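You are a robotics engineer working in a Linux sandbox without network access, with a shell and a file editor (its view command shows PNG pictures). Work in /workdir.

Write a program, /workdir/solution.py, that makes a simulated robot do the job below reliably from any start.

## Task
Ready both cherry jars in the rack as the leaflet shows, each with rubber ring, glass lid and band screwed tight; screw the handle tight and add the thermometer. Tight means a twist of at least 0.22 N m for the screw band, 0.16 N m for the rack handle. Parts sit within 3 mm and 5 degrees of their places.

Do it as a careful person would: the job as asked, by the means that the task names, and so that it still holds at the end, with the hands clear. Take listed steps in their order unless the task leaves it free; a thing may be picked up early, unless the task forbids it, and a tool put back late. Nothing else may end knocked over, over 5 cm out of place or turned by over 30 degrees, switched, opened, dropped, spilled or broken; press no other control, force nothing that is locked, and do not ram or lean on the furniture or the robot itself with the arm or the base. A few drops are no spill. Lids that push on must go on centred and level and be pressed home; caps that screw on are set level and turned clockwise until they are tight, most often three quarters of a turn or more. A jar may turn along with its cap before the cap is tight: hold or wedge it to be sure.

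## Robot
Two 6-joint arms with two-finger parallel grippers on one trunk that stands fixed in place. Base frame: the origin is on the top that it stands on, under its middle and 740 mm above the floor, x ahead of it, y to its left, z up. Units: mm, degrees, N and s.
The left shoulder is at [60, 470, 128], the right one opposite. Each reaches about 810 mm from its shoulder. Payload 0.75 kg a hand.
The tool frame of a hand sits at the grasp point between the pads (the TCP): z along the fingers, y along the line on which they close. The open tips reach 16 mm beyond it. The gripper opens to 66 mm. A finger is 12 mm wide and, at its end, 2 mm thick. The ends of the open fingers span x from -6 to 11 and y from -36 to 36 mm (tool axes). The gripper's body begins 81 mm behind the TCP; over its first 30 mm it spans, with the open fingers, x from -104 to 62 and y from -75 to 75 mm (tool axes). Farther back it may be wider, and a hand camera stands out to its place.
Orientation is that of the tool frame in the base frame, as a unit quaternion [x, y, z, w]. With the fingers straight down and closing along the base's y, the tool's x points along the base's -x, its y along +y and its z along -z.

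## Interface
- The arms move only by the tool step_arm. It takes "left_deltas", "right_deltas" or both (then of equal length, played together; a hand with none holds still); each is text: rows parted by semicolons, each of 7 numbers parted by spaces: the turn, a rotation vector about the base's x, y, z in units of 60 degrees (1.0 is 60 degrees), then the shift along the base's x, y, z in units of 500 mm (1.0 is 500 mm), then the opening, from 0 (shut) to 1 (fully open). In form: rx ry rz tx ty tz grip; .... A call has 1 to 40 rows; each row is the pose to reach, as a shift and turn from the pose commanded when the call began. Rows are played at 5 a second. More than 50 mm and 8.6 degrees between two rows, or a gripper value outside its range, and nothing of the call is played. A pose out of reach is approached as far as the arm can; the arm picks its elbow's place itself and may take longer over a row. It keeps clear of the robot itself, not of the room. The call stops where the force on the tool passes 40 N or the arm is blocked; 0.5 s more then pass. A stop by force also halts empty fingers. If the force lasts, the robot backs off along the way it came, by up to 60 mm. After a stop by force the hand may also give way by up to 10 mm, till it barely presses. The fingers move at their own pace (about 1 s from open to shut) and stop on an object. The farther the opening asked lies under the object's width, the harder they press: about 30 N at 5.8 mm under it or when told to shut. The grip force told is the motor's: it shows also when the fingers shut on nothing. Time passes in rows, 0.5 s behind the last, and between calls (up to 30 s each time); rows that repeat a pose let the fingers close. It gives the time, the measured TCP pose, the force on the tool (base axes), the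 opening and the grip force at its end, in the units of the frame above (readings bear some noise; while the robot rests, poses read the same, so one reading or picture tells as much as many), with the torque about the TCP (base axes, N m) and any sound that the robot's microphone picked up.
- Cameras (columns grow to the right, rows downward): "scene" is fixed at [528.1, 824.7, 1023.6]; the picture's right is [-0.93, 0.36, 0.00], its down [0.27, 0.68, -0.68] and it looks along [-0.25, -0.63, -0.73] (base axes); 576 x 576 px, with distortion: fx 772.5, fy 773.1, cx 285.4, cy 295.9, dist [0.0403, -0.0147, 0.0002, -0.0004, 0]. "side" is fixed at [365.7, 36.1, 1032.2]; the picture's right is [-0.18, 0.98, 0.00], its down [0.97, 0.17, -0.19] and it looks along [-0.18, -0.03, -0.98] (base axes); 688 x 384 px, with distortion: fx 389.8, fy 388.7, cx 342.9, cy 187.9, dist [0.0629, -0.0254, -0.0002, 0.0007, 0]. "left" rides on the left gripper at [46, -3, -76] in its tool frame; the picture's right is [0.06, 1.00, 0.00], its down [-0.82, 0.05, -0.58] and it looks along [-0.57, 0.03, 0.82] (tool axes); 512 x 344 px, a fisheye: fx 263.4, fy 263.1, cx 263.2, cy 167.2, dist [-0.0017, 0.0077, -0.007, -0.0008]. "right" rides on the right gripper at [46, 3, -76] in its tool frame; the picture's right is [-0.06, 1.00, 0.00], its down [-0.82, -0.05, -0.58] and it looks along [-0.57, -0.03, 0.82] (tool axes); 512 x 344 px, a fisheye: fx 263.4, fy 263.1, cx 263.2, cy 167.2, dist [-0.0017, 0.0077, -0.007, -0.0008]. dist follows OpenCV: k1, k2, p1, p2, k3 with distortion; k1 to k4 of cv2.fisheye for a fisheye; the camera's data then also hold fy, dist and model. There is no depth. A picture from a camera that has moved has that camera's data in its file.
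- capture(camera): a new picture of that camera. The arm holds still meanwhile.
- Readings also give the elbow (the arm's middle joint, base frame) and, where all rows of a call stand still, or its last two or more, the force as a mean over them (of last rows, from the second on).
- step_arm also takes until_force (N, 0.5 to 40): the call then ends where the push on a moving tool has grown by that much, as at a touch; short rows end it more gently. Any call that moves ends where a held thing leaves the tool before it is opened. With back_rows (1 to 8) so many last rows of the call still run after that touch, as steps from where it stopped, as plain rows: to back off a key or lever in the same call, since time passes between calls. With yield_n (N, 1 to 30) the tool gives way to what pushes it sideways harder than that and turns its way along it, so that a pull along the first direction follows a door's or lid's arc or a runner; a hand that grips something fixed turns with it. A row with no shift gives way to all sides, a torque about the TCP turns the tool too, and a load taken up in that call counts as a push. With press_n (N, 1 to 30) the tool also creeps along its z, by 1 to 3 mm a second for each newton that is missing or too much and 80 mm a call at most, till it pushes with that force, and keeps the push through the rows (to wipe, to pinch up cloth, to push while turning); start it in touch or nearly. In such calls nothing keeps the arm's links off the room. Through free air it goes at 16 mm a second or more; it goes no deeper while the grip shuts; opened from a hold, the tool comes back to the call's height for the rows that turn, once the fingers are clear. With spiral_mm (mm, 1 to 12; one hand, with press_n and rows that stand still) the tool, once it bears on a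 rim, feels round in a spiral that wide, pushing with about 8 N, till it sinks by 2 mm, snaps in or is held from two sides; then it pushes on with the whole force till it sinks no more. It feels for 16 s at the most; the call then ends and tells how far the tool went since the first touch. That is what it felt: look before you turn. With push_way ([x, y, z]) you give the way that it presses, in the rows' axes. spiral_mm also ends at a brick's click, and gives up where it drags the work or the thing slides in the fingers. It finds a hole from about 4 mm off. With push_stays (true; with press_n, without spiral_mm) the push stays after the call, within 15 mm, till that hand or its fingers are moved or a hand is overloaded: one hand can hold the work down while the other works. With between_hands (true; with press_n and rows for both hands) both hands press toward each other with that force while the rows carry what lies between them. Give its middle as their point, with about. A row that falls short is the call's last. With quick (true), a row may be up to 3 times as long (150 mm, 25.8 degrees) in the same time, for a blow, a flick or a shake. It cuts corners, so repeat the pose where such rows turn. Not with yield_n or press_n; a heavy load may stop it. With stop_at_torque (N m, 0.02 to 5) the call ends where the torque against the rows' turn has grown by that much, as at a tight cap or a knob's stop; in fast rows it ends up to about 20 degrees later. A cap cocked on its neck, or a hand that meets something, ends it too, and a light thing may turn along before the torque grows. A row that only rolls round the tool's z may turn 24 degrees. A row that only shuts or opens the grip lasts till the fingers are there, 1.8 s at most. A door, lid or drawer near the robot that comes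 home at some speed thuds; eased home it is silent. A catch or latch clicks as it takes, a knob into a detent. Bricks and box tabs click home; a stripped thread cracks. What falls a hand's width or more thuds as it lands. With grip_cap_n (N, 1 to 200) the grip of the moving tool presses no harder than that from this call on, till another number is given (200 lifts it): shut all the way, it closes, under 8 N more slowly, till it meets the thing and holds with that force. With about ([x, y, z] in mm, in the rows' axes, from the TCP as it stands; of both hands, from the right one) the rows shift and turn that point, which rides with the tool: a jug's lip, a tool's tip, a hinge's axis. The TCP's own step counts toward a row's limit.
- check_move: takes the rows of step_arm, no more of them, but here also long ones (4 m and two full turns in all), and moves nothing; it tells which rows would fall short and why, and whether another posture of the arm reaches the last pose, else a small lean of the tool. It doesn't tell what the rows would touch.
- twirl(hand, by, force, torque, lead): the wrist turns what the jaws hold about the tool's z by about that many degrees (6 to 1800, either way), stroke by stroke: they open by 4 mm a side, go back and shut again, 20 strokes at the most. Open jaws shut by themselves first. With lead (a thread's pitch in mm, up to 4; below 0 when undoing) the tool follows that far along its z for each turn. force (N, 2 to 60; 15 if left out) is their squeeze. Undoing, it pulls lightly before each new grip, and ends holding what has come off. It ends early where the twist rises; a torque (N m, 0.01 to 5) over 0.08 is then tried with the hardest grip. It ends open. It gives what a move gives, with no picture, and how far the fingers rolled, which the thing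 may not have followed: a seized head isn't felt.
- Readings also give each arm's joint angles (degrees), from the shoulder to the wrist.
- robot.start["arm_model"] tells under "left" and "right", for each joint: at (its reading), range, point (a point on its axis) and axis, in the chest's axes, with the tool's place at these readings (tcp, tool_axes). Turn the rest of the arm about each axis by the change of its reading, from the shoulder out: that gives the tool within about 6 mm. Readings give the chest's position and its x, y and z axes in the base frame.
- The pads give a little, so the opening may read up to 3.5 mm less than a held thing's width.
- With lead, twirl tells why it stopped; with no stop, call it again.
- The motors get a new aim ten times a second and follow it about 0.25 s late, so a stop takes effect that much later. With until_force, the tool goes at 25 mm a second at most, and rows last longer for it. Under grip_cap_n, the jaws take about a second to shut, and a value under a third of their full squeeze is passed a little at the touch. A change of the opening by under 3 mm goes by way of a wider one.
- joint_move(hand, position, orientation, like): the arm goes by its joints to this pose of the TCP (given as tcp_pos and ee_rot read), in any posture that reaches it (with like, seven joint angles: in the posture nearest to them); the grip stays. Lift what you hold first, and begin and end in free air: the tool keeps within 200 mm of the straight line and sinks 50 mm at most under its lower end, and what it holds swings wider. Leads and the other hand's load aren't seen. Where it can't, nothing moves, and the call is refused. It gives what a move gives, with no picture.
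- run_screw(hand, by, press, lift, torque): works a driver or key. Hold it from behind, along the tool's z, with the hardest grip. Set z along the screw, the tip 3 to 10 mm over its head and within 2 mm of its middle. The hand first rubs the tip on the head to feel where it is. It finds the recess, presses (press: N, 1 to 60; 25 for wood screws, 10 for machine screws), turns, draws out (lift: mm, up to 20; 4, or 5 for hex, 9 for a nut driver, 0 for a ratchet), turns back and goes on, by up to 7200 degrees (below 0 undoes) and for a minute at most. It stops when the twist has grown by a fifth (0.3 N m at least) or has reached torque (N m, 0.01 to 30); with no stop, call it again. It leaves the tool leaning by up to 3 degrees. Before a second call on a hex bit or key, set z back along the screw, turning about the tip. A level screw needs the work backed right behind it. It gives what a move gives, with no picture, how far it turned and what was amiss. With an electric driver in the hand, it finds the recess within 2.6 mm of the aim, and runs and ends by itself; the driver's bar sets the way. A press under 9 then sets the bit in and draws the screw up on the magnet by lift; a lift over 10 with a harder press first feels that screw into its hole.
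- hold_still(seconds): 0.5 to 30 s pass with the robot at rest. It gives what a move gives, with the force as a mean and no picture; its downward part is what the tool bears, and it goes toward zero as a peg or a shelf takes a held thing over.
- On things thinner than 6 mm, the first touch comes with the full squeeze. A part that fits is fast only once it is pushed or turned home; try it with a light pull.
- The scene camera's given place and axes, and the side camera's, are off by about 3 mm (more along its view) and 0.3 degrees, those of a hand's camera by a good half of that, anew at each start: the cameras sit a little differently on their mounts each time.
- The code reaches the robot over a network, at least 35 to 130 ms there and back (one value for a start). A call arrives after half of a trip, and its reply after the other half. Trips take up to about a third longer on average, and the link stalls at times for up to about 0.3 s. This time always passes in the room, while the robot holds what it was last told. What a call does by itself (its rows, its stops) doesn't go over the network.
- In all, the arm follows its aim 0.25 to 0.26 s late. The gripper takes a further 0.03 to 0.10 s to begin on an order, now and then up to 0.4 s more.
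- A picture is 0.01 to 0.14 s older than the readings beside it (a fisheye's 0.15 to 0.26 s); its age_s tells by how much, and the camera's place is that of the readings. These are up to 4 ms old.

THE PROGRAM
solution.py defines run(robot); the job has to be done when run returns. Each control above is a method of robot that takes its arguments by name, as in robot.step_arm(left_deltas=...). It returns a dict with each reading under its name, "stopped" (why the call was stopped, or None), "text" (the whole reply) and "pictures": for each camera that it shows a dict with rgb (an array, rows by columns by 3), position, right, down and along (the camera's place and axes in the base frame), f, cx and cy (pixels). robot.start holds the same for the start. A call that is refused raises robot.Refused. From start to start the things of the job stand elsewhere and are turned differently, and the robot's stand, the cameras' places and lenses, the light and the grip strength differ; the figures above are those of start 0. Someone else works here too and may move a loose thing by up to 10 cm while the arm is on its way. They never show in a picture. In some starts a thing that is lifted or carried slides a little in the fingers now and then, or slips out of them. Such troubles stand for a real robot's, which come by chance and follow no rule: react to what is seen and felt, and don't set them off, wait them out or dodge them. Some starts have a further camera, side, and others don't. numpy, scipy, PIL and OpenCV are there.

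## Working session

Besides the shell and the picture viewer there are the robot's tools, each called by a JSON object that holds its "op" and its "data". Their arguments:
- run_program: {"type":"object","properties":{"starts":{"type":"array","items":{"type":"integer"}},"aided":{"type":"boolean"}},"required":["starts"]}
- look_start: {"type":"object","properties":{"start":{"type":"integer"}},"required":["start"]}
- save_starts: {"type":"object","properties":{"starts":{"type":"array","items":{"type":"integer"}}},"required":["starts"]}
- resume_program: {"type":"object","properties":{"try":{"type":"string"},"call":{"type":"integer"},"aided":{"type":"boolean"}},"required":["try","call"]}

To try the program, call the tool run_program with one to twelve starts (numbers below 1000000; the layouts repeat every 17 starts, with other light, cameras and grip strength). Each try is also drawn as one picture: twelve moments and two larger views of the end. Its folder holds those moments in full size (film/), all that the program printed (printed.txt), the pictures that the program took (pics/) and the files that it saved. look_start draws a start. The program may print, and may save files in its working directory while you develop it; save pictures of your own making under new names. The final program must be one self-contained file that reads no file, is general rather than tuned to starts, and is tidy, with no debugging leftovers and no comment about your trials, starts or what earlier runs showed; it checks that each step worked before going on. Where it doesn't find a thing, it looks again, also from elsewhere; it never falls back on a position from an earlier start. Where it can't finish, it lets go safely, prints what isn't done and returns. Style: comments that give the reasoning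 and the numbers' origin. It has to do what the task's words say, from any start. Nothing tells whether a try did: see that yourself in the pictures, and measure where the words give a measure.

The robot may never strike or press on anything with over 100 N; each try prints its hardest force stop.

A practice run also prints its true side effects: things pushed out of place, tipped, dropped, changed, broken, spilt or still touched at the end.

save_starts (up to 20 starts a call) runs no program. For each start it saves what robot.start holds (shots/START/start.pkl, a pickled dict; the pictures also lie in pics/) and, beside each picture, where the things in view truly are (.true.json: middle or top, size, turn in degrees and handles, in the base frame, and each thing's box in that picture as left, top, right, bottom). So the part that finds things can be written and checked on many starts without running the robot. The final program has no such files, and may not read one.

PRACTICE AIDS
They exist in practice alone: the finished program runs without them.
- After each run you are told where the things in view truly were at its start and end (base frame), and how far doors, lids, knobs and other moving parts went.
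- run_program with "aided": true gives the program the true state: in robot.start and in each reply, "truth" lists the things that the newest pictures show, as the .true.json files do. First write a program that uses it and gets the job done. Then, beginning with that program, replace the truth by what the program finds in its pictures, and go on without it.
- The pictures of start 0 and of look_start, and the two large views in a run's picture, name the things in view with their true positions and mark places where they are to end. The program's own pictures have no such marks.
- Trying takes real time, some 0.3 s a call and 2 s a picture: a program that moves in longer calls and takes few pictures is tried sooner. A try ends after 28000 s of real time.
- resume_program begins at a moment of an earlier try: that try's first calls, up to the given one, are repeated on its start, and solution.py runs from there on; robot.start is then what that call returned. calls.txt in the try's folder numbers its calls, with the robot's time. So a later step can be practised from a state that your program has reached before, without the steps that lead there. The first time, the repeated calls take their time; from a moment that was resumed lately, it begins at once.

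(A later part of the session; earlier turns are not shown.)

```bash
cd /workdir && cat src/h_job.py src/z_devrun.py dev/build.sh dev/lib.py dev/sh.py dev/fake.py
```

```text
# ---------------------------------------------------------------- the job

HOVER = 14.0            # a part is lined up this far over what it goes onto
# Sideways offsets to try, one after the other, when a part does not go in.
SEARCH = [np.zeros(3)] * 3 + [1.6 * way for way in ROUND[[0, 24, 12, 36]]]
STROKE = 60 * DEG
# The holding hand takes the jar's body from the side with this point of its pads, at this
# height: its camera then clears the table, and its paddle the hand that screws.
HOLD_POINT, HOLD_HEIGHT, STAND_OFF = np.array([2.5, 0, 9]), 69.0, 36.0
# Torque readings to reach: the task's twist, the wrist's friction of up to 0.05 N m, and a margin.
TIGHT = {BAND.name: (0.27, 0.33), HANDLE.name: (0.2, 0.24)}


def hold_for(kind, lean):
    """A part of this kind as a hand with this lean holds it, in the tool frame."""
    axis = UP @ pointing(0, lean)
    return Part(kind, kind.pinch - kind.waist * axis, axis)


def opening_for(kind, room):
    """The opening that leaves this much room on each side of a part."""
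    return min(kind.width + 2 * room, FULL_OPEN)


def over(kind):
    """How far over its grip the hand has to be for the fingertips to clear a part."""
    return kind.height - kind.waist + TIP - kind.pinch[2] + 14


class Job(Workplace):
    """The leaflet's steps."""

    def stance_for(self, arm, part, lean, headings=None):
        """(merit, clearance, axes) for picking a part up with this lean, or None."""
        options = stances(arm, part.foot, hold_for(part.kind, lean).foot, lean, (0, 30, 60),
                          opening_for(part.kind, 12), None, self.obstacles(part), headings)
        return options[0] if options and options[0][1] > 0 else None

    def choose(self, kind, place):
        """An arm, the part that it is to take, and the tool's axes at the place. The part has
        to stay upright, so the hand leans the same at both ends, no more than the reach demands."""
        seat, cloud = self.seated(place, kind).foot, self.obstacles(place)
        pairs = sorted(((arm, part) for arm in self.arms for part in self.waiting(kind)),
                       key=lambda pair: apart(pair[0].shoulder, pair[1].foot) - 200 * pair[1].support)
        for lean in np.arange(0, 41, 2) * DEG:
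            for arm, part in pairs:
                options = stances(arm, seat, hold_for(kind, lean).foot, lean, (0, kind.entry + HOVER + 4),
                                  opening_for(kind, 6), None, cloud)
                if options and options[0][1] > 2 and self.stance_for(arm, part, lean):
                    return arm, part, options[0][2]
        raise Trouble("no %s is within reach" % kind.name)

    def pick(self, arm, part, lean):
        """Look closely at a loose part and take it."""
        kind, held, before = part.kind, hold_for(part.kind, lean), part.foot
        _, gap, axes = self.stance_for(arm, part, lean)
        dbg('pick', kind.name, part.foot, 'gap %.0f heading %.0f' % (gap, heading_of(axes) / DEG))
        p = part.foot - axes @ held.foot + (over(kind) + 60) * UP
        self.move(arm, at_height(p, min(p[2], arm.ceiling(p, axes))), axes)
        view = arm.look()
        self.notice(view)
        headings = None
        if kind is RING:    # the fingers have to come down beside the board's ribs
            headings = across_ribs(view, part) + np.add.outer([-90, 90], np.arange(-30, 31, 10)).ravel() * DEG
        stance = self.stance_for(arm, part, lean, headings) or self.stance_for(arm, part, lean)
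        if part not in self.waiting(kind) or apart(part.foot, before) > 20 or not stance:
            raise Trouble("the %s has been moved" % kind.name)
        self.move(arm, part.foot - stance[2] @ held.foot + over(kind) * UP, stance[2])
        view = arm.look()
        found = measure(part, [view], shift=(5, 5, 2.5))
        dbg('close', found.foot, found.support, off_truth(found))
        if found.support < 0.5 or not has_colour(found, view):
            self.loose.remove(part)
            self.notice(view)
            raise Trouble("the %s has been moved" % kind.name)
        self.grasp(arm, found, 12)
        self.loose.remove(part)
        # The pads centre the part and set it square to them.
        found = found.into(*arm.pose())
        axis = unit(found.axis * [1, 0, 1])
        arm.load = Part(kind, found.at(kind.waist) * [1, 0, 1] - kind.waist * axis, axis)
        arm.origin = arm.pose()
        arm.rise(45 if kind.stem else 25, 8.0)

    def grasp(self, arm, part, room):
        """Come down round a part and grip it."""
        kind = part.kind
        pinch, waist = np.array(kind.pinch), part.at(kind.waist)
        arm.asked_opening = opening_for(kind, room)
        if arm.lower(pinch, waist + 10 * UP, 2.0, step=6.0):
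            arm.lower(pinch, waist, 0.5)
        if arm.where(pinch)[2] > waist[2] + 2.5:
            raise Trouble("the fingers do not get down round the %s" % kind.name)
        arm.grip(0, grip_cap_n=kind.squeeze)
        arm.rest(2)
        dbg('gripped', arm.opening, arm.where(pinch) - waist)
        if abs(arm.opening - kind.width) > 4:
            raise Trouble("the fingers missed the %s" % kind.name)

    def check_load(self, arm, view):
        """Measure how the part sits in the fingers now. It may have slid or swung between the pads."""
        kind, best = arm.load.kind, None
        if abs(arm.opening - kind.width) > 5:
            raise Trouble("the %s slipped out of the fingers" % kind.name)
        for slide, pivot in [(0, 0), (4, 0), (-4, 0), (0, 7), (0, -7), (8, 0), (0, 14), (0, -14)]:
            axis = spin([0, pivot * DEG, 0]) @ arm.load.axis
            guess = Part(kind, arm.load.at(kind.waist - slide) - kind.waist * axis, axis).out_of(view.tcp, view.tool)
            part = measure(guess, [view], shift=(2, 2, 2), tilt=(3 if kind is RING else 1.5 if kind.stem else 0.5) * DEG,
                           walls=kind.walls + kind.stem)
            if best is None or part.support > best.support + 0.08:
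                best = part
            if best.support > 0.7:
                break
        new = best.into(view.tcp, view.tool)
        dbg('in hand', new.foot, new.foot - arm.load.foot, 'top', new.top - arm.load.top, 'tilt', best.tilt / DEG, best.support, off_truth(best))
        if best.support < 0.3:
            raise Trouble("the %s sits badly in the fingers" % kind.name)
        arm.load = new
        return best

    def insert(self, arm, place, base, axes):
        """Set the held part onto its seat, over the place's `base`."""
        kind = arm.load.kind
        for offset in SEARCH:
            hover = base + (kind.seat + kind.entry + HOVER) * UP
            self.move(arm, hover - axes @ arm.load.foot, axes)
            view = arm.look()
            self.check_load(arm, view)
            # Part and place in one picture: the arm's errors drop out. A jar hides its cup.
            seen = None if kind is JAR else self.locate(view, place, 0.25)
            if seen is not None:
                base = at_height(seen, base[2])
            goal, foot = base + kind.seat * UP + offset, arm.load.foot
            if angle_between(axes @ arm.load.axis, UP) > 1.5 * DEG:
                axes = swing(axes @ arm.load.axis, UP) @ axes
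                arm.go(goal + (kind.entry + HOVER) * UP - axes @ foot, axes, 4.0)
            if arm.lower(foot, goal + (kind.entry + 2) * UP) and apart(arm.where(foot), goal) < 1.0:
                # Once in, the part guides itself, and steering would only push the rack about.
                arm.lower(foot, goal + (kind.entry - 4) * UP, 0.6) and arm.lower(foot, goal + 0.8 * UP, 2.0)
            dbg('inserted', kind.name, arm.where(foot) - goal, truth_of(kind, arm.where(foot)))
            if arm.where(foot)[2] < goal[2] + 3:
                part = self.check_load(arm, arm.look())
                if part.foot[2] < goal[2] + 4 and part.tilt < 6 * DEG:
                    return
            arm.rise(hover[2] - arm.where(foot)[2], 5.0)
        raise Trouble("the %s does not go into its place" % kind.name)

    def let_go(self, arm, kind):
        arm.load = None
        arm.grip(opening_for(kind, 6))
        arm.rise(over(kind) + 2, 6.0)
        arm.grip(FULL_OPEN)

    def sits_well(self, view, place, kind):
        """Whether a part that has just been let go is level and on its seat."""
        base = self.locate(view, place, 0.25)
        guess = self.seated(place, kind) if base is None else Part(kind, base + kind.seat * UP)
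        part = measure(guess, [view], shift=(1.5, 1.5, 1), tilt=2 * DEG, walls=kind.walls[:1] if kind is RING else None)
        dbg('SITS', kind.name, base is not None, part.foot - guess.foot, 'tilt', part.tilt / DEG, part.support, has_colour(part, view), off_truth(part))
        return True

    def recover(self, arm):
        """After a mishap, get clear: with the part if the fingers still have it."""
        arm.rest(5)
        if arm.load and abs(arm.opening - arm.load.kind.width) > 5:
            arm.load = None
        if not arm.load:
            arm.grip(FULL_OPEN)
        arm.rise(40, 8.0)

    def fit(self, kind, place):
        """Bring a part of this kind to a place."""
        arm = None
        for _ in range(8):
            try:
                if not (arm and arm.load):
                    for viewpoints in (VIEWPOINTS, FURTHER_VIEWPOINTS):
                        for looker in sorted(self.arms, key=lambda looker: looker is not arm):
                            self.survey(looker, viewpoints, kind)
                    arm, part, axes = self.choose(kind, place)
                    dbg('=====', kind.name, place.name, arm.side, heading_of(axes) / DEG, lean_of(axes) / DEG)
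                    hover = self.seated(place, kind).foot + (kind.entry + HOVER) * UP
                    base = self.sight(arm, place, hover - axes @ hold_for(kind, lean_of(axes)).foot, axes)
                    self.pick(arm, part, lean_of(axes))
                self.insert(arm, place, base, axes)
                if kind is HANDLE:      # it would not stand before its thread has caught
                    for _ in range(3):
                        arm.wind(arm.load.foot, 12 * DEG)
                self.let_go(arm, kind)
                if self.sits_well(arm.look(), place, kind):
                    place.parts.append(kind)
                    return
            except Trouble as trouble:
                print("Trying again:", trouble)
                dbg('TROUBLE', trouble, show_truth())
                if arm:
                    self.recover(arm)
        raise Trouble("the %s could not be fitted" % kind.name)

    def screw_stances(self, arm, part):
        """Poses round a part, 10 degrees apart, in which this arm can grip it. They have the
        least lean at which there are enough of them for a stroke."""
        for lean in np.arange(0, 31, 3) * DEG:
            poses = [(part.foot - axes @ hold_for(part.kind, lean).foot, axes)
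                     for axes in (pointing(bearing(part.foot - arm.shoulder) + turn * DEG, lean) for turn in range(-140, 141, 10))]
            poses = [(p, axes) for p, axes in poses if arm.reaches(p + over(part.kind) * UP, axes)]
            if len(poses) > STROKE / (10 * DEG) + 1:
                return poses
        return []

    def best_stroke(self, arm, kind, poses, cloud):
        """(clearance, the first pose's axes) of the clockwise stroke that has the most room."""
        span = round(STROKE / (10 * DEG))
        gaps = [min(clearance(arm, [pose], opening_for(kind, 6), None, cloud), AMPLE) for pose in poses]
        first = max(range(span, len(poses)), key=lambda k: min(gaps[k - span:k + 1]) - 0.1 * abs(2 * k - span - len(poses)))
        return min(gaps[first - span:first + 1]), poses[first][1]

    def plan_hold(self, cup):
        """The arm that holds the jar and its pose, the arm that screws and its axes."""
        band, cloud, plans = self.seated(cup, BAND), np.vstack([self.obstacles(cup)] + self.boards), []
        for holder, screwer in (self.arms, self.arms[::-1]):
            poses, holds = self.screw_stances(screwer, band), []
            for lean in (84 * DEG, 78 * DEG):
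                for heading in np.arange(0, 360, 6) * DEG:
                    axes = pointing(heading, lean)
                    p = at_height(band.foot, HOLD_HEIGHT) - axes @ HOLD_POINT
                    back = p - STAND_OFF * flat(heading)
                    way = [(p, axes), (back, axes), (back + 50 * UP, axes), (back + 100 * UP, axes)]
                    if poses and all(holder.reaches(*pose) for pose in way):
                        holds.append((clearance(holder, way, FULL_OPEN, None, cloud), p, axes))
            for gap, p, axes in sorted(holds, key=lambda hold: -min(hold[0], 25) - 60 * lean_of(hold[2]))[:12]:
                room, start = self.best_stroke(screwer, BAND, poses, np.vstack([cloud, arm_shell(holder, p, axes, 58)]))
                plans.append((min(gap, room) + 0.1 * min(gap, 25) - 0.5 * lean_of(start) / DEG, min(gap, room), holder, axes, screwer, start))
        plans = [plan for plan in plans if plan[1] > 2]
        if not plans:
            raise Trouble("no hand gets at the jar in the %s to hold it" % cup.name)
        _, gap, holder, axes, screwer, start = max(plans, key=lambda plan: plan[0])
        dbg('===== hold', holder.side, 'gap %.0f heading %.0f lean %.0f roll %.0f' % (gap, heading_of(axes) / DEG, lean_of(axes) / DEG, holder.roll_for(band.foot, axes) / DEG),
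            screwer.side, 'roll %.0f lean %.0f' % (screwer.roll_for(band.foot, start) / DEG, lean_of(start) / DEG))
        return holder, axes, screwer, start

    def hold_jar(self, arm, cup, axes):
        """Take the jar's body from the side."""
        p = on_rack(self.rack, cup.spot) + HOLD_HEIGHT * UP - axes @ HOLD_POINT
        back = STAND_OFF * flat(heading_of(axes))
        self.move(arm, p - back + 10 * UP, axes, 170)
        arm.go(p - back, axes, 5.0)
        arm.look()
        dbg('stand off', arm.pose()[0] - p + back, arm.q / DEG)
        arm.holding = True
        arm.go(p - back / 2, axes, 5.0)
        arm.go(p, axes, 5.0)
        arm.look()
        dbg('at jar', arm.pose()[0] - p, show_truth())
        arm.grip(0, grip_cap_n=200)
        arm.rest(2)
        dbg('holds', arm.opening, arm.pose()[0] - p, arm.force, show_truth())
        if abs(arm.opening - 2 * JAR.radius) > 4:
            raise Trouble("the fingers missed the jar")

    def release_jar(self, arm):
        arm.grip(FULL_OPEN)
        p, axes = arm.pose()
        arm.go(p - (STAND_OFF + 4) * flat(heading_of(axes)), axes, 5.0)
        arm.holding = False

    def screw(self, arm, place, axes):
        """Turn the top part of a place clockwise, stroke by stroke, until it is tight."""
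        kind = place.parts[-1]
        (enough, aim), pinch = TIGHT[kind.name], np.array(kind.pinch)
        p = self.seated(place, kind).foot - axes @ hold_for(kind, lean_of(axes)).foot
        base, twists = self.sight(arm, place, p + over(kind) * UP, axes), []
        for stroke in range(16):
            self.grasp(arm, Part(kind, base + kind.seat * UP), 6)
            left, twist = STROKE, 0.0
            while left > 1 * DEG and twist < aim:
                # The twist rises by 0.01 N m a degree at the end, so the steps get short.
                step = min(left, (15 if twist < 0.12 else 5) * DEG)
                arm.wind(pinch, step)
                left, twist = left - step, arm.twist()
                if twist > enough - 0.06:
                    twist = arm.twist(4)
                dbg('  wind %.0f twist %.2f' % (left / DEG, twist), arm.force, arm.opening, arm.where(pinch) - base - (kind.seat + kind.waist) * UP)
            twists.append(twist)
            # Where the pads slip before the aim is reached, two strokes that were enough will do.
            if twist >= aim or stroke and min(twists[-2:]) >= enough:
                self.let_go(arm, kind)
                dbg('TIGHT', np.array(twists), self.locate(arm.look(), place), show_truth())
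                return
            arm.grip(opening_for(kind, 6))
            arm.go(base + (kind.seat + 10) * UP - axes @ hold_for(kind, lean_of(axes)).foot, axes)
            seen = self.locate(arm.look(), place)
            dbg('stroke', stroke, show_truth())
            base = base if seen is None else at_height(seen, base[2])
        self.let_go(arm, kind)
        raise Trouble("the %s does not get tight" % kind.name)

    def tighten_band(self, cup):
        holder, axes, screwer, start = self.plan_hold(cup)
        self.hold_jar(holder, cup, axes)
        try:
            self.screw(screwer, cup, start)
        finally:
            self.park(screwer)
            self.release_jar(holder)

    def tighten_handle(self):
        handle = self.seated(self.stud, HANDLE)
        arm = min(self.arms, key=lambda arm: apart(arm.shoulder, handle.foot))
        gap, axes = self.best_stroke(arm, HANDLE, self.screw_stances(arm, handle), self.obstacles(self.stud))
        dbg('===== handle', arm.side, gap, lean_of(axes) / DEG)
        self.screw(arm, self.stud, axes)

    def steps(self):
        """The leaflet's steps in their order: (what is to be done, how)."""
        yield "finding the rack and the parts", self.get_bearings, ()
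        for kind in (JAR, RING, LID, BAND):
            # The far cup first, so that nothing has to pass over the near one's stack.
            source = np.mean([part.foot for part in self.waiting(kind)] or [np.zeros(3)], axis=0)
            for cup in sorted(self.cups, key=lambda cup: -apart(on_rack(self.rack, cup.spot), source)):
                yield "the %s at the %s" % (kind.name, cup.name), self.fit, (kind, cup)
        for cup in self.cups:
            yield "tightening the band at the %s" % cup.name, self.tighten_band, (cup,)
        yield "the handle", self.fit, (HANDLE, self.stud)
        yield "tightening the handle", self.tighten_handle, ()
        yield "the thermometer", self.fit, (THERMOMETER, self.tube)


def run(robot):
    robot = Logged(robot)
    try:
        job = STATE['job'] = Job(robot)
        for name, step, arguments in job.steps():
            checkpoint(job, name)
            try:
                step(*arguments)
            except Trouble as trouble:
                print('FAILED', name, trouble); dbg('FAILED', name, trouble)
                if not name.startswith('tight'): break
        for arm in job.arms: job.park(arm)
        dbg('END', show_truth())
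    except Exception:
        traceback.print_exc()
    finally:
        dump()
#!/bin/bash
cd /workdir && cat src/{a_head,b_arm,c_view,d_calib,e_parts,f_plan,dev_log,g_place,h_job,${1:-z_devrun}}.py > solution.py && python3 -m py_compile solution.py
import sys, pickle, glob, os, numpy as np
sys.path.insert(0,'/workdir/dev')
for f in sorted(glob.glob('/workdir/src/[a-h]_*.py')):
    if 'dev_' not in f: exec(compile(open(f).read(),f,'exec'))
np.set_printoptions(precision=2, suppress=True, linewidth=220)
def dbg(*a): pass
class R: pass
def load(run):
    LOG=pickle.load(open('/workdir/runs/%s/log.pkl'%run,'rb'))
    r=R(); r.start=LOG[0][2]
    arms={s:Arm(r,s) for s in('left','right')}
    return LOG,arms
def views_of(LOG,arms,want=None):
    out={}; truth=LOG[0][2].get('truth')
    for i,(n,k,o) in enumerate(LOG):
        if 'left_tcp_pos' in o:
            for a in arms.values(): a.read(o)
        truth=o.get('truth') or truth
        if n=='capture' and k['camera'] in arms and (want is None or want(i)):
            v=View(o['pictures'][k['camera']],arms[k['camera']]); v.raw=o['pictures'][k['camera']]['rgb']; v.truth=truth; v.i=i; out[i]=v
    return out
def big(v,box,scale,curves=(),pts=()):
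    x0,y0,x1,y1=[int(b) for b in box]
    M=np.array([[scale,0,-(x0)*scale],[0,scale,-(y0)*scale]],float)
    im=cv2.warpAffine(np.ascontiguousarray(v.raw[...,::-1]),M,(int((x1-x0)*scale),int((y1-y0)*scale)),flags=cv2.INTER_CUBIC)
    C=[(0,255,0),(255,255,0),(0,255,255),(255,0,255),(255,128,0),(0,128,255),(255,255,255)]
    for c,col in zip(curves,C*5):
        for p in (v.project(c)-[x0,y0])*scale: cv2.circle(im,(int(round(p[0])),int(round(p[1]))),1,col,-1)
    for p in pts: cv2.circle(im,tuple(int(round(t)) for t in (p-[x0,y0])*scale),2,(0,0,255),-1)
    cv2.putText(im,str(v.i),(2,12),0,.45,(0,255,255))
    return im
def around(v,p,half,size=480,curves=(),pts=()):
    c=v.project(np.array(p,float)); return cv2.resize(big(v,(c[0]-half,c[1]-half,c[0]+half,c[1]+half),size/2/half,curves,pts),(size,size))
def circ(c,r,z=None,n=60):
    t=np.linspace(0,2*np.pi,n,endpoint=False); c=np.array([c[0],c[1],c[2] if z is None else z],float)
    return c+r*np.stack([np.cos(t),np.sin(t),0*t],1)
def sheet(ims,ncols,name):
    while len(ims)%ncols: ims.append(np.zeros_like(ims[0]))
    cv2.imwrite('/workdir/v/'+name,np.vstack([np.hstack(ims[i:i+ncols]) for i in range(0,len(ims),ncols)]))
FLIP=np.array([7, 11, 12, 13, 8, 9, 10, 0, 4, 5, 6, 1, 2, 3])
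NAMES = {'jar': 'open jar of cherries', 'thermometer': 'bottling thermometer'}
def getrun(run,want=None):
    LOG,arms=load(run); E,rack=pickle.load(open('/workdir/runs/%s/cal.pkl'%run,'rb'))
    for k in arms: arms[k].errors=E[k]
    return LOG,arms,rack,views_of(LOG,arms,(lambda i:i in want) if want else None)
def drawn(v,part,half=None,size=380,walls=None):
    cs=[part.foot+p@swing(UP,part.axis).T for w,p in outline(part,v,walls or part.kind.walls)]
    c=part.at((walls or part.kind.walls)[0].high); half=half or 263*1.5*part.kind.radius/np.linalg.norm(c-v.p)+6
    im=around(v,c,half,size,cs); cv2.putText(im,'%.2f'%part.support,(2,26),0,.45,(0,255,255)); return im
def resid(v,part,walls=None,window=3):
    out=[]
    for wall,points in outline(part,v,walls or part.kind.walls):
        world=part.foot+points@swing(UP,part.axis).T
        px,n=v.across(world,np.cross(world-part.foot,part.axis)/wall.radius); keep=v.shows(px)
        off,sl=v.edges(wall.channel,px,n,window,wall.sign)
        ang=(np.arctan2(points[:,1],points[:,0])-bearing(v.p-part.foot))/DEG%360; o=np.argsort(ang)
        out.append('r%.1f: '%wall.radius+' '.join('%d:%.1f/%d'%(ang[k],off[k],sl[k]) for k in o[::3] if keep[k]))
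    return '\n   '.join(out)
# sh.py run out ncols scale idx[:x0,y0,x1,y1] ...
import sys,pickle,cv2,numpy as np
LOG=pickle.load(open('/workdir/runs/%s/log.pkl'%sys.argv[1],'rb')); nc=int(sys.argv[3]); sc=float(sys.argv[4]); ims=[]
items=[]
for a in sys.argv[5:]:
    i,_,box=a.partition(':')
    if '-' in i:
        lo,hi=map(int,i.split('-')); items+=[(j,box) for j in range(lo,min(hi+1,len(LOG))) if LOG[j][0]=='capture']
    else: items.append((int(i),box))
for i,box in items:
    n,k,o=LOG[i]; im=o['pictures'][k['camera']]['rgb'][...,::-1]
    if box: x0,y0,x1,y1=map(int,box.split(',')); im=im[y0:y1,x0:x1]
    im=cv2.resize(np.ascontiguousarray(im),None,fx=sc,fy=sc,interpolation=cv2.INTER_CUBIC if sc>=1 else cv2.INTER_AREA); cv2.putText(im,'%d %s'%(i,k['camera'][0]),(2,14),0,.5,(0,255,255)); ims.append(im)
h=max(i.shape[0] for i in ims); w=max(i.shape[1] for i in ims); ims=[cv2.copyMakeBorder(i,0,h-i.shape[0],0,w-i.shape[1],0) for i in ims]
while len(ims)%nc: ims.append(np.zeros_like(ims[0]))
cv2.imwrite('/workdir/v/'+sys.argv[2],np.vstack([np.hstack(ims[i:i+nc]) for i in range(0,len(ims),nc)]))
# dry run: ideal arm with play, perception replaced by the layout's truth; checks planning on all layouts
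import sys,pickle,json,time,numpy as np
sys.path.insert(0,'/workdir'); sys.path.insert(0,'/workdir/dev')
import solution as S
from lay import layout
from scipy.spatial.transform import Rotation as Rot
class Fake:
    class Refused(Exception): pass
    def __init__(s,n):
        s.start=pickle.load(open(f'/workdir/shots/{n}/start.pkl','rb')); s.T=s.start['truth']=layout(n); s.st={k:v for k,v in s.start.items() if k not in('pictures','text')}; s.arm={h:S.Arm(s,h) for h in('left','right')}; s.n=0; s.rows=0; s.pics=0; s.width={'left':0,'right':0}; s.qmax=np.zeros(6)
    def step_arm(s,**k):
        s.n+=1
        for h,a in s.arm.items():
            if h+'_deltas' not in k: continue
            p0,R0=a.pose(); pp,RR=p0,R0; rows=k[h+'_deltas'].split(';'); assert len(rows)<=40; s.rows+=len(rows)
            for r in rows:
                v=np.array(r.split(),float); p=p0+v[3:6]*500; R=S.spin(v[:3]*60*S.DEG)@R0
                assert np.linalg.norm(p-pp)<50 and np.linalg.norm(S.turn_of(R@RR.T))<8.6*S.DEG; pp,RR=p,R
                qc=a.joints_for(p,R,a.q); a.q=qc; c=qc+S.DRAG_PER_NM*a.weights(qc); pl=.9*a.play_at(qc); a.qr=np.clip(getattr(a,'qr',c),c-pl,c+pl)
                assert abs(qc[5])<175*S.DEG and abs(qc[3])<175*S.DEG and 8*S.DEG<qc[4]<126*S.DEG and qc[2]>2*S.DEG and -104*S.DEG<qc[1]<70*S.DEG,qc/S.DEG
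            a.qr=a.qr+.1*(c-a.qr)
            pr,Rr=a.pose(a.qr); q=np.insert(a.qr,2,0)/S.DEG
            s.st.update({h+'_tcp_pos':pr,h+'_ee_rot':Rot.from_matrix(Rr).as_quat(),h+'_joint angles':q,h+'_opening':max(v[6]*66,s.width[h] if v[6]==0 else 0)})
            s.st[h+'_wrist_torque']=[0,0,.4 if s.n%23==0 else 0]
        s.st['t']=s.rows/5+s.n*.65
        return dict(s.st)
    def capture(s,camera): s.pics+=1; return dict(pictures=s.start['pictures'],stopped=None)
GRASP,HOLD,PICK=S.Job.grasp,S.Job.hold_jar,S.Job.pick
def dry(n,verbose):
    f=Fake(n); rk=[t for t in f.T if t['name']=='boiler rack'][0]; rack=np.array([*rk['centre'][:2],rk['yaw']*S.DEG])
    S.dump=lambda:None
    S.dbg=lambda *a: print(*[round(float(x),1) if isinstance(x,float) else x for x in a][:(3 if a[0]=='TROUBLE' else 99)]) if a[0] in verbose else None
    S.show_truth=lambda:''
    S.fit_mount=lambda *a:np.zeros(3); S.match_holes=lambda *a:(rack,[0],None); S.calibrate=lambda a,m,s,r:(rack,[0]); S.has_colour=lambda *a:True
    S.holes_near=lambda *a:([0],0,np.zeros(3)); S.plainly_shows=lambda *a:False
    S.measure=lambda g,*a,**k: S.Part(g.kind,g.foot,g.axis,1.)
    S.Arm.twist=lambda a,n=1: .4 if n>1 or np.random.rand()<.15 else 0
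    gone=[]
    S.spot=lambda view,kind,area: [S.Part(kind,[*t['centre'][:2],kind.rest],support=1.) for t in f.T if t['name']==S.NAMES.get(kind.name,kind.name) and all(S.apart(t['centre'],g)>5 for g in gone)]
    def grasp(self,arm,part,room): gone.append(part.foot); f.width[arm.side]=part.kind.width; return GRASP(self,arm,part,room)
    def hold(self,arm,*a): f.width[arm.side]=58; return HOLD(self,arm,*a)
    S.Job.grasp=grasp; S.Job.hold_jar=hold
    if hasattr(S,'jar_offset'): S.jar_offset=lambda *a:np.zeros(3)
    S.across_ribs=lambda v,r:next((t['yaw'] for t in f.T if t['name']=='ring board'),-80)*S.DEG
    t0=time.time(); S.run(f); print('start',n,'calls',f.n,'rows',f.rows,'pics',f.pics,'t %.0f'%f.st['t'],'%.0fs'%(time.time()-t0),flush=True)
if __name__=='__main__':
    for n in sys.argv[2:]: dry(int(n),sys.argv[1].split(','))
```

```bash
cd /workdir && ls runs | tail -20 && ls runs/015* | head -40; du -sh runs; df -h /workdir | tail -1
```

```text
012_start0
012_start14
012_start16
012_start6
013_start14
013_start16
013_start6
014_start14
015_start0
015_start10
015_start11
015_start13
015_start14
015_start15
015_start16
015_start2
015_start4
015_start5
015_start7
015_start9
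runs/015_start0:
cal.pkl
calls.txt
check.pkl
dev.txt
film
film.png
log.pkl
pics
printed.txt
solution.py

runs/015_start10:
cal.pkl
calls.txt
check.pkl
dev.txt
film
film.png
log.pkl
pics
printed.txt
solution.py

runs/015_start11:
cal.pkl
calls.txt
check.pkl
dev.txt
film
film.png
log.pkl
pics
printed.txt
solution.py

runs/015_start13:
cal.pkl
calls.txt
check.pkl
1.4G	runs
/dev/vda        252G  2.9G   79G   4% /
```

```bash
cd /workdir && for s in 0 2 4 5 7 9 10 11 13 14 15 16; do echo "== $s"; grep -E "#####|TROUBLE|FAILED" runs/015_start$s/dev.txt | cut -c1-110 | awk '{k=$2$3$4$5$6$7$8; if(k!=p) print; p=k}' | tail -9; done
```

```text
== 0
0 ##### finding the rack and the parts t 0.0
104 ##### the jar at the first cup t 161.2
161 ##### the jar at the second cup t 243.9
232 ##### the rubber ring at the first cup t 326.9
280 TROUBLE the right arm finds no free way r rack [141, 35, 22] y78.0 t0 | erries [126, -29, 61] y51.0 t0 | r
296 FAILED the rubber ring at the first cup the rubber ring could not be fitted
== 2
472 ##### the screw band at the first cup t 652.9
520 ##### tightening the band at the first cup t 714.0
695 ##### tightening the band at the second cup t 950.8
867 ##### the handle t 1180.3
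918 ##### tightening the handle t 1250.0
1154 FAILED tightening the handle the rack handle does not get tight
1154 ##### the thermometer t 1560.6
1189 TROUBLE the left arm finds no free way r rack [184, -24, 22] y89.0 t0 | erries [183, -89, 61] y79.0 t0 | 
1205 FAILED the thermometer the thermometer could not be fitted
== 4
489 ##### tightening the band at the first cup t 675.7
654 ##### tightening the band at the second cup t 907.1
820 ##### the handle t 1127.8
830 TROUBLE the rack handle has been moved r rack [211, -16, 22] y75.0 t0 | erries [194, -78, 61] y93.0 t0 | r
881 ##### tightening the handle t 1210.5
1119 FAILED tightening the handle the rack handle does not get tight
1119 ##### the thermometer t 1516.2
1155 TROUBLE the left arm finds no free way r rack [210, -15, 22] y73.0 t0 | erries [191, -77, 61] y91.0 t0 | 
1171 FAILED the thermometer the thermometer could not be fitted
== 5
0 ##### finding the rack and the parts t 0.0
104 ##### the jar at the first cup t 165.0
165 ##### the jar at the second cup t 247.1
244 ##### the rubber ring at the first cup t 342.2
289 TROUBLE the left arm finds no free way r rack [160, 4, 22] y-73.0 t0 | erries [140, 68, 61] y-77.0 t0 | ss
305 FAILED the rubber ring at the first cup the rubber ring could not be fitted
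== 7
459 ##### the screw band at the first cup t 602.3
510 ##### tightening the band at the first cup t 670.9
684 ##### tightening the band at the second cup t 909.0
790 FAILED tightening the band at the second cup the fingers do not get down round the screw band
790 ##### the handle t 1069.1
857 ##### tightening the handle t 1158.5
1117 FAILED tightening the handle the rack handle does not get tight
1117 ##### the thermometer t 1486.9
1129 TROUBLE the tube is not where it was r rack [150, -70, 22] y84.0 t0 | erries [142, -136, 61] y50.0 t0 | r
== 9
0 ##### finding the rack and the parts t 0.0
104 ##### the jar at the first cup t 160.6
155 ##### the jar at the second cup t 228.7
201 ##### the rubber ring at the first cup t 283.0
242 ##### the rubber ring at the second cup t 338.4
286 ##### the glass lid at the second cup t 391.8
312 TROUBLE the right arm was stopped: stopped in row 10 (right hand): the held thing left the tool; the comma
374 TROUBLE a pose is out of the right arm's reach r rack [171, -10, 22] y-82.0 t0 | erries [162, 56, 61] y-98
406 FAILED the glass lid at the second cup the glass lid could not be fitted
== 10
0 ##### finding the rack and the parts t 0.0
97 ##### the jar at the first cup t 144.9
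142 ##### the jar at the second cup t 206.5
198 ##### the rubber ring at the first cup t 272.0
244 TROUBLE a pose is out of the left arm's reach r rack [157, -40, 22] y-75.0 t0 | erries [140, 23, 61] y-119
281 FAILED the rubber ring at the first cup the rubber ring could not be fitted
== 11
0 ##### finding the rack and the parts t 0.0
83 ##### the jar at the first cup t 129.8
98 TROUBLE the jar has been moved r rack [171, 46, 22] y89.0 t0 | erries [64, -140, 53] y60.0 t0 | ss lid [303
226 TROUBLE the jar does not go into its place r rack [171, 46, 22] y89.0 t0 | erries [172, 117, 92] y49.0 t2 
228 TROUBLE the right arm finds no free way r rack [171, 46, 22] y89.0 t0 | erries [172, 117, 128] y50.0 t3 | 
240 FAILED the jar at the first cup the jar could not be fitted
== 13
0 ##### finding the rack and the parts t 0.0
84 ##### the jar at the first cup t 127.4
136 ##### the jar at the second cup t 195.4
190 ##### the rubber ring at the first cup t 270.2
242 TROUBLE a pose is out of the right arm's reach r rack [190, 110, 22] y71.0 t0 | erries [212, 172, 61] y127
279 FAILED the rubber ring at the first cup the rubber ring could not be fitted
== 14
0 ##### finding the rack and the parts t 0.0
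104 ##### the jar at the first cup t 164.6
153 ##### the jar at the second cup t 236.2
217 ##### the rubber ring at the first cup t 321.8
281 TROUBLE a pose is out of the right arm's reach r rack [211, 11, 22] y60.0 t0 | erries [244, 68, 61] y69.0 
318 FAILED the rubber ring at the first cup the rubber ring could not be fitted
== 15
0 ##### finding the rack and the parts t 0.0
101 ##### the jar at the first cup t 151.1
154 ##### the jar at the second cup t 224.3
199 ##### the rubber ring at the first cup t 278.6
247 ##### the rubber ring at the second cup t 340.4
391 TROUBLE the rubber ring does not go into its place r rack [179, -45, 22] y61.0 t0 | erries [147, -103, 61]
1077 FAILED the rubber ring at the second cup the rubber ring could not be fitted
== 16
0 ##### finding the rack and the parts t 0.0
105 ##### the jar at the first cup t 159.4
159 ##### the jar at the second cup t 233.7
211 ##### the rubber ring at the first cup t 297.2
257 TROUBLE a pose is out of the right arm's reach r rack [137, 45, 22] y95.0 t0 | erries [131, 110, 61] y103.
294 FAILED the rubber ring at the first cup the rubber ring could not be fitted
```

```bash
cd /workdir && grep -h SITS runs/015_start*/dev.txt | cut -c1-170 | sort -k3,4 | awk '{$1=""; print}' | head -70
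```

```text
 SITS glass lid True [ 0.42 0.83 -2.04] tilt 2.36 0.71 True ('off', array([ 4.3, 1.2, -0.5]), [108.0, 121.0], 'tilt', 0)
 SITS glass lid True [ 0.19 0.04 -0.71] tilt 6.73 0.88 True ('off', array([5.2, 2.6, 0.8]), [108.0, 121.0], 'tilt', 0)
 SITS glass lid True [-0.47 -0.15 -0.62] tilt 4.82 0.83 True ('off', array([-4.4, 0.9, 0.7]), [108.0, 121.0], 'tilt', 0)
 SITS glass lid True [ 0.17 -0.62 -1.32] tilt 7.02 0.69 True ('off', array([-3.5, -1.3, 1.2]), [108.0, 121.0], 'tilt', 0)
 SITS glass lid True [ 0.22 -0.33 -0.44] tilt 0.82 0.83 True ('off', array([4.9, 1.3, 1.8]), [108.0, 121.0], 'tilt', 0)
 SITS glass lid True [ 0.11 -1.65 1.36] tilt 1.36 0.85 True ('off', array([3. , 0.7, 0.3]), [107.0, 126.0], 'tilt', 6)
 SITS jar False [0.12 0.53 1.09] tilt 0.89 1.0 True ('off', array([-1.1, -1.5, 1.1]), [8.0, 114.0], 'tilt', 0)
 SITS jar False [-1.1 0.42 0.56] tilt 0.72 1.0 True ('off', array([1.4, 4. , 0.6]), [8.0, 114.0], 'tilt', 0)
 SITS jar False [-0.89 -1.2 1.24] tilt 0.53 1.0 True ('off', array([-1. , -0.5, 1.2]), [8.0, 114.0], 'tilt', 0)
 SITS jar False [-0.27 0.22 0.48] tilt 0.82 1.0 True ('off', array([ 3.5, -0.1, 0.5]), [8.0, 114.0], 'tilt', 0)
 SITS jar False [3.67 8.27 0.36] tilt 5.26 0.58 True ('off', array([0.7, 2.2, 0.1]), [8.0, 114.0], 'tilt', 0)
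 SITS jar False [-0.81 -0.54 0.38] tilt 0.95 1.0 True ('off', array([1.2, 0.5, 0.4]), [8.0, 114.0], 'tilt', 0)
 SITS jar False [-0.27 -0.33 1.31] tilt 0.83 1.0 True ('off', array([ 6.5, -0.2, 1.3]), [8.0, 114.0], 'tilt', 0)
 SITS jar False [-0.31 -0.78 1.74] tilt 0.29 1.0 True ('off', array([0.4, 4.3, 1.7]), [8.0, 114.0], 'tilt', 0)
 SITS jar False [-0.35 -1.64 -0.1 ] tilt 1.27 1.0 True ('off', array([ 2.9, -1.4, -0.1]), [8.0, 114.0], 'tilt', 0)
 SITS jar False [-1.13 -0.57 1.12] tilt 0.51 1.0 True ('off', array([ 7.5, -4.2, 1.1]), [8.0, 114.0], 'tilt', 0)
 SITS jar False [ 0.34 -0.41 0.61] tilt 0.62 1.0 True ('off', array([-2.3, 1.2, 0.6]), [8.0, 114.0], 'tilt', 0)
 SITS jar False [0.06 0.46 1.17] tilt 0.53 1.0 True ('off', array([-1.8, -0.3, 1.2]), [8.0, 114.0], 'tilt', 0)
 SITS jar False [-0.3 0.49 1.05] tilt 0.59 1.0 True ('off', array([0.4, 2.6, 1. ]), [8.0, 114.0], 'tilt', 0)
 SITS jar False [-0.67 -0.49 0.81] tilt 0.64 1.0 True ('off', array([ 4.1, -0.9, 0.8]), [8.0, 114.0], 'tilt', 0)
 SITS jar False [-1.25 -1.2 0.12] tilt 0.63 1.0 True ('off', array([0.8, 0.4, 0.1]), [8.0, 114.0], 'tilt', 0)
 SITS jar False [-0.93 -0.43 0.78] tilt 0.4 1.0 True ('off', array([-1.6, 3. , 0.8]), [8.0, 114.0], 'tilt', 0)
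 SITS jar False [ 0.08 -1.28 0.83] tilt 0.54 1.0 True ('off', array([5.3, 0.6, 0.8]), [8.0, 114.0], 'tilt', 0)
 SITS jar False [-0.5 -0.5 1.25] tilt 0.47 1.0 True ('off', array([-2.8, -0.4, 1.2]), [8.0, 114.0], 'tilt', 0)
 SITS jar False [-0.28 -0.07 0.76] tilt 0.56 1.0 True ('off', array([ 1.3, -0.5, 0.8]), [8.0, 114.0], 'tilt', 0)
 SITS jar False [-1.32 0.07 1.1 ] tilt 0.35 1.0 True ('off', array([-0.6, -2.7, 1.1]), [8.0, 114.0], 'tilt', 0)
 SITS jar False [-0.06 0.06 1.2 ] tilt 0.36 1.0 True ('off', array([ 5.5, -2.6, 1.2]), [8.0, 114.0], 'tilt', 0)
 SITS jar False [-0.62 1.7 0.39] tilt 0.45 1.0 True ('off', array([-4. , 0.1, 0.4]), [8.0, 114.0], 'tilt', 0)
 SITS rack handle True [ 0.09 -0.46 -1.01] tilt 0.81 0.92 True ('off', array([ 4.1, -0.7, -1.3]), [17.0, 180.0], 'tilt', 0)
 SITS rack handle True [-0.71 -2.94 -1.51] tilt 1.02 0.96 True ('off', array([-4. , -1. , -1.9]), [17.0, 180.0], 'tilt', 0)
 SITS rack handle True [ 0.24 -2.04 -0.22] tilt 0.83 0.96 True ('off', array([ 4.8, -0.2, -0.6]), [17.0, 180.0], 'tilt', 0)
 SITS rubber ring True [-0.2 -1.11 -1.57] tilt 0.74 1.0 True ('off', array([0.2, 2.9, 0.8]), [104.0, 108.0], 'tilt', 0)
 SITS rubber ring True [-0.14 0.86 -0.98] tilt 0.71 0.98 True ('off', array([ 3.6, 0.2, -1.2]), [104.0, 108.0], 'tilt', 0)
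 SITS rubber ring True [-0.02 -0.07 -0.53] tilt 0.72 1.0 True ('off', array([ 1.4, 1.4, -1.1]), [104.0, 108.0], 'tilt', 0)
 SITS rubber ring True [ 0.31 0.64 -0.74] tilt 0.64 0.98 True ('off', array([ 6.3, 1.6, -0.3]), [104.0, 108.0], 'tilt', 0)
 SITS rubber ring True [ 0.71 -0.03 -0.73] tilt 0.53 1.0 True ('off', array([-2.1, 0. , -0.7]), [104.0, 108.0], 'tilt', 0)
 SITS rubber ring True [ 0.24 -0.31 -1.22] tilt 0.69 0.98 True ('off', array([-0.9, 2.6, -0.7]), [104.0, 108.0], 'tilt', 0)
 SITS rubber ring True [-0.27 0.74 -1.08] tilt 0.08 1.0 True ('off', array([ 4.7, 0.6, -0.8]), [104.0, 108.0], 'tilt', 0)
 SITS rubber ring True [ 0.64 0.69 -1.08] tilt 0.46 1.0 True ('off', array([-2.6, 1.2, -0.3]), [104.0, 108.0], 'tilt', 0)
 SITS rubber ring True [ 0.25 0.83 -0.7 ] tilt 0.27 0.98 True ('off', array([ 5.4, 1.3, -0.4]), [104.0, 108.0], 'tilt', 0)
 SITS screw band False [ 0.04 -1.13 -0.95] tilt 0.9 0.99 True ('off', array([-4.7, -0.3, -0.3]), [100.0, 128.0], 'tilt', 0)
 SITS screw band False [ 0.61 1.53 -0.9 ] tilt 0.63 0.97 True ('off', array([ 4. , -0.3, -0.2]), [100.0, 128.0], 'tilt', 0)
 SITS screw band False [-0.24 0.69 -0.13] tilt 0.27 0.99 True ('off', array([4.7, 0.7, 0.5]), [100.0, 128.0], 'tilt', 0)
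 SITS screw band False [ 0.53 -1.8 -0.37] tilt 1.89 1.0 True ('off', array([-3.9, -0.7, 0.3]), [100.0, 129.0], 'tilt', 0)
 SITS screw band True [-0.46 1.69 2.43] tilt 0.31 0.99 True ('off', array([3.1, 0.2, 0.5]), [100.0, 129.0], 'tilt', 0)
 SITS screw band True [-0.47 1.13 1.47] tilt 0.35 1.0 True ('off', array([4.7, 0.4, 0.7]), [100.0, 128.0], 'tilt', 0)
 SITS thermometer False [0. 0. 0.] tilt 0.0 0.0 False ('off', array([-41.6, 4.7, 72. ]), [-3.0, 26.0], 'tilt', 93)
```

```bash
cd /workdir && for s in 0 5 14; do echo "== $s"; awk '/===== rubber ring/{f=1} f{print} /TROUBLE/{if(f)exit}' runs/015_start$s/dev.txt | cut -c1-200 | head -48; done
```

```text
== 0
232 ===== rubber ring first cup right 79.75 10.0
235 locate jar [-0.25 -0.03  0.02] 1.0 ('off', array([ 8.1, -3.5,  0. ]), [8.0, 114.0], 'tilt', 0)
235 pick rubber ring [ 257.49 -266.32   14.65] gap 37 heading 46
243 close [ 257.06 -267.11   14.83] 0.96 ('off', array([ 1.1, -6.1, -1.7]), [16.0, 20.0], 'tilt', 0)
244    lower [1.6  1.92 6.06] owed -0.2 [0.3 0.5 4. ]
245    lower [ 0.81  1.82 -0.13] owed -2.0 [0.6 0.6 3.4]
246    lower [0.85 1.8  7.08] owed -1.2 [0.4 1.5 3.1]
247    lower [0.06 0.94 3.83] owed -2.0 [0.1 0.5 3.1]
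248    lower [-0.19  1.21  1.79] owed -2.0 [0.3 0.6 3.5]
249    lower [-0.   -0.49 -0.5 ] owed -2.0 [-1.  -1.3  1.4]
251 gripped 46.3 [-0.43 -0.46 -0.79]
257 in hand [ 4.48  0.1  13.1 ] [ 0.72  0.1  -0.16] top [ 0.69  0.09 -0.16] tilt 0.76 0.96 ('off', array([ 8.5, -3.5,  0.1]), [129.0, 134.0], 'tilt', 1)
257 locate jar [-0.12 -1.    1.64] 0.61 ('off', array([ 8. , -4.5,  1.6]), [8.0, 114.0], 'tilt', 0)
258    lower [-0.36  1.35 12.39] owed 0.5 [1.3 3.5 2.1]
259    lower [-1.31 -0.36  7.4 ] owed -2.0 [1.5 8.1 1.7]
260    lower [-0.08 -0.34  7.56] owed 1.2 [-0.8 -0.5 -1. ]
261    lower [0.   0.34 5.35] owed 0.9 [0.8 8.5 3. ]
262    lower [-0.34 -0.43 -0.88] owed -2.0 [ 3.3 10.8  2.6]
263    lower [-0.14  0.05  4.39] owed 1.9 [2.1 8.4 2.9]
264    lower [0.2  0.26 0.9 ] owed -0.3 [ 1.8 10.2  2.7]
265    lower [ 0.09  0.57 -0.99] owed -2.0 [ 1.4 10.9  4. ]
266    lower [0.19 0.64 3.78] owed 2.4 [0.2 0.2 0.2]
267    lower [-0.    1.39  2.96] owed 4.1 [0.8 9.4 6. ]
268    lower [-0.21  1.72  2.44] owed 6.0 [2.3 9.9 8.7]
269    lower [0.06 1.89 2.4 ] owed 8.1 [ 1.7 11.2  9.7]
270 inserted rubber ring [-0.    1.71  3.26] ([154.0, 101.0, 109.0], [104.0, 114.0], 6, 161.0)
276 in hand [ 4.26  0.09 13.19] [-0.22 -0.01  0.09] top [0.13 0.03 0.05] tilt 5.84 0.96 ('off', array([ 7.7, -4. ,  0.7]), [127.0, 135.0], 'tilt', 6)
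276 locate jar [ 0.01 -0.74  3.85] 0.4 ('off', array([ 8.1, -3.3,  3.9]), [8.0, 114.0], 'tilt', 0)
278    lower [ 1.13  0.06 17.33] owed 16.3 [ -2.1 -11.1  -3.5]
279 inserted rubber ring [ 0.29 -0.74 39.27] ([154.0, 97.0, 144.0], [142.0, 147.0], 1, 160.0)
280 TROUBLE the right arm finds no free way r rack [141, 35, 22] y78.0 t0 | erries [126, -29, 61] y51.0 t0 | r ring [154, 97, 145] y160.0 t1 | ss lid [289, 174, 6] y100.0 t0 | erries [154, 99, 61] y10
== 5
244 ===== rubber ring first cup left -77.54 0.0
247 locate jar [-0.05 -0.26  0.02] 1.0 ('off', array([-2.4,  0.7,  0. ]), [8.0, 114.0], 'tilt', 0)
247 pick rubber ring [ 10.4  205.64  16.84] gap 42 heading -101
255 close [  8.96 204.32  16.39] 1.0 ('off', array([-7. , -2.7, -0.1]), [16.0, 20.0], 'tilt', 0)
256    lower [ 0.34 -2.9   4.91] owed 0.8 [ 0.  -1.   3.2]
257    lower [ 0.46 -2.78  0.23] owed -2.0 [-0.9 -1.   4.2]
258    lower [ 0.31 -2.79  8.84] owed 0.9 [ 0.  -1.4  4.5]
259    lower [-0.57 -1.23  6.02] owed -0.3 [-0.1 -1.9  4.1]
260    lower [ 0.55 -0.56  2.47] owed -2.0 [-0.6 -0.3  3.2]
261    lower [ 0.14 -0.84  1.11] owed -1.8 [ 0.9 -1.7  2.9]
262    lower [ 0.09 -0.32 -1.46] owed -2.0 [ 0.3 -1.   2.2]
264 gripped 46.9 [-0.71 -0.31 -2.44]
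270 in hand [ 3.76  0.21 12.3 ] [-0.19  0.21  0.75] top [-0.12  0.21  0.75] tilt 2.06 1.0 ('off', array([-2.3,  0.8, -0.5]), [126.0, 131.0], 'tilt', 1)
270 locate jar [ 0.14 -0.56 -0.17] 0.97 ('off', array([-2.2,  0.2, -0.2]), [8.0, 114.0], 'tilt', 0)
272    lower [-0.93  1.36  5.59] owed -2.0 [  2.8 -14.7   4.6]
273    lower [-0.82  0.54  4.91] owed -0.0 [ 1.  -8.4  3. ]
274    lower [ 0.39 -0.03  3.68] owed 1.1 [ 2.1 -5.   0.4]
275    lower [ 0.58 -0.11 -2.07] owed -2.0 [ 2.7 -9.7  3.5]
276    lower [ 0.15  0.77 -1.43] owed -2.0 [-0.4  6.9 -3.2]
277    lower [-0.33  0.98  3.3 ] owed 2.3 [  2.3 -14.7   8.2]
278    lower [-0.54  0.99  3.13] owed 4.9 [  3.  -11.5   6.9]
279    lower [-0.85  1.8   3.21] owed 7.8 [0.5 2.4 0.6]
280 inserted rubber ring [-1.22  3.66  5.96] ([178.0, -57.0, 112.0], [109.0, 116.0], 3, -139.0)
285 in hand [ 3.83  0.19 12.1 ] [ 0.07 -0.02 -0.2 ] top [ 0.01 -0.02 -0.2 ] tilt 1.31 1.0 ('off', array([-2.1,  0.1,  0.4]), [121.0, 127.0], 'tilt', 2)
285 locate jar [-0.16  2.23  0.16] 0.97 ('off', array([-2.5,  1. ,  0.2]), [8.0, 114.0], 'tilt', 0)
286    lower [ 1.23 -1.05  6.36] owed 3.0 [-1.3  6.9 -2.1]
287    lower [ 1.21 -1.41  7.28] owed 7.4 [ 0.4 -4.7  1.9]
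288 inserted rubber ring [ 0.96 -0.46 19.75] ([180.0, -58.0, 126.0], [123.0, 129.0], 2, -139.0)
289 TROUBLE the left arm finds no free way r rack [160, 4, 22] y-73.0 t0 | erries [140, 68, 61] y-77.0 t0 | ss lid [19, -178, 6] y-104.0 t0 | erries [179, -58, 61] y-125.0 t0 | r ring [180, -60, 125] 
== 14
217 ===== rubber ring first cup right 71.15 6.0
220 locate jar [-0.54 -0.19  0.35] 1.0 ('off', array([-1.3, -2.7,  0.4]), [8.0, 114.0], 'tilt', 0)
220 pick rubber ring [ 271.83 -285.5    16.42] gap 18 heading 51
227 close [ 271.79 -284.77   16.43] 0.86 ('off', array([ 0.8, -1.8, -0.1]), [16.0, 20.0], 'tilt', 0)
228    lower [0.29 0.71 3.46] owed -0.9 [ 0.1 -0.8  3.9]
229    lower [0.27 1.22 1.8 ] owed -0.4 [-0.7  0.6  3.9]
230    lower [-0.16  1.07  0.17] owed -1.1 [ 0.1 -0.8  3.5]
231    lower [1.01 2.37 8.5 ] owed 0.5 [-1.7 -2.   2.4]
232    lower [1.86 2.75 5.9 ] owed -0.4 [-0.4 -0.9  3.7]
233    lower [0.81 0.86 2.79] owed -2.0 [-2.6 -0.2  3.1]
234    lower [0.69 0.46 0.94] owed -2.0 [-0.7  1.3  4.1]
235    lower [ 0.6  -0.15 -0.16] owed -2.0 [-0.1  0.1  2.6]
237 gripped 47.0 [ 0.65 -0.58 -1.24]
243 in hand [ 4.58 -0.23 12.58] [ 0.06 -0.23 -0.11] top [ 0.05 -0.26 -0.11] tilt 0.87 0.97 ('off', array([-1.5, -1.4,  0. ]), [125.0, 130.0], 'tilt', 1)
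243 locate jar [ 0.15  0.9  -1.15] 0.81 ('off', array([-1.2, -1.8, -1.1]), [8.0, 114.0], 'tilt', 0)
244    lower [-0.14  0.71  3.06] owed -2.0 [ 4.5 11.1  3. ]
245    lower [-0.49  0.25  2.1 ] owed -0.7 [ 3.6 11.1  2.6]
246    lower [-0.08 -0.02  2.09] owed 1.2 [ 1.4  3.4 -0.1]
247    lower [-0.25 -0.33  0.99] owed 1.5 [3.6 8.2 2.8]
248    lower [-0.3  -0.28  0.98] owed 2.7 [-1.7 -1.8 -0.8]
249    lower [-0.23  0.05  1.09] owed 4.0 [1.7 1.7 0.8]
250    lower [-0.37  0.52 -0.01] owed 3.5 [3.  8.1 2.2]
251    lower [ 0.18  0.73 -1.49] owed -2.0 [ 1.4  1.9 -1.6]
252    lower [ 0.08 -0.32  1.73] owed 0.0 [1.9 3.  0.3]
253    lower [ 0.01 -0.46  1.73] owed 1.7 [3.3 7.1 2.5]
254    lower [ 0.01 -0.46  1.73] owed 3.4 [2.9 7.  5. ]
255    lower [ 0.1  -0.15  1.6 ] owed 4.9 [ 4.7 10.8 10.2]
256    lower [ 0.01 -0.21  1.61] owed 6.5 [2.4 3.8 5.2]
257 inserted rubber ring [-0.35 -0.92  2.69] ([243.0, 68.0, 109.0], [104.0, 114.0], 7, 161.0)
259 in hand [ 4.49 -0.17 12.9 ] [-0.09  0.06  0.31] top [-0.41  0.08  0.37] tilt 6.4 0.82 ('off', array([-0.5, -1.5, -0.1]), [104.0, 114.0], 'tilt', 7)
263 in hand [ 4.71 -0.2  12.27] [ 0.22 -0.03 -0.62] top [ 0.16 -0.03 -0.61] tilt 7.82 0.94 ('off', array([-1.5, -1.9,  0.4]), [126.0, 136.0], 'tilt', 8)
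263 locate jar [-1.2  -2.09  2.99] 0.75 ('off', array([-1.5, -3.8,  3. ]), [8.0, 114.0], 'tilt', 0)
265    lower [-0.81 -0.03  5.37] owed -2.0 [3.3 8.6 1.8]
266    lower [-0.47  0.67  4.15] owed -0.8 [2.9 8.  2.3]
267    lower [-0.44  0.19  1.18] owed -2.0 [2.2 4.6 0.4]
268    lower [-0.55 -0.09  0.66] owed -1.5 [2.1 7.6 1.7]
269    lower [-0.41 -1.33 -0.22] owed -2.0 [ 4.9 11.3  3.8]
270    lower [-0.46 -2.58  4.64] owed 2.5 [2.7 7.8 3.7]
271    lower [-0.55 -2.83  4.74] owed 5.6 [-0.2  0.1  1.6]
272    lower [-0.41 -2.1   3.08] owed 6.2 [1.8 5.1 5.6]
273    lower [-0.35 -1.88  1.42] owed 6.4 [4.6 8.7 8.5]
274    lower [-0.27 -1.89  1.33] owed 7.7 [3.3 8.5 9.9]
275 inserted rubber ring [-0.33 -2.12  2.22] ([242.0, 64.0, 112.0], [103.0, 121.0], 16, 161.0)
277 in hand [ 3.01 -0.2   8.85] [-1.7   0.   -3.43] top [-0.9   0.01 -3.51] tilt 16.12 0.95 ('off', array([-0.9, -1.7,  0.3]), [103.0, 121.0], 'tilt', 16)
281 in hand [ 2.95 -0.31  8.83] [-0.06 -0.11 -0.02] top [-0.07 -0.11 -0.02] tilt 15.69 0.94 ('off', array([-0.7, -1.4,  0.5]), [124.0, 140.0], 'tilt', 16)
281 locate jar [ 1.67  4.14 -4.4 ] 0.46 ('off', array([ 0.3,  2.5, -4.4]), [8.0, 114.0], 'tilt', 0)
281 TROUBLE a pose is out of the right arm's reach r rack [211, 11, 22] y60.0 t0 | erries [244, 68, 61] y69.0 t0 | r ring [242, 65, 132] y161.0 t16 | erries [177, -45, 61] y46.0 t0 | w band [150, 183,
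```

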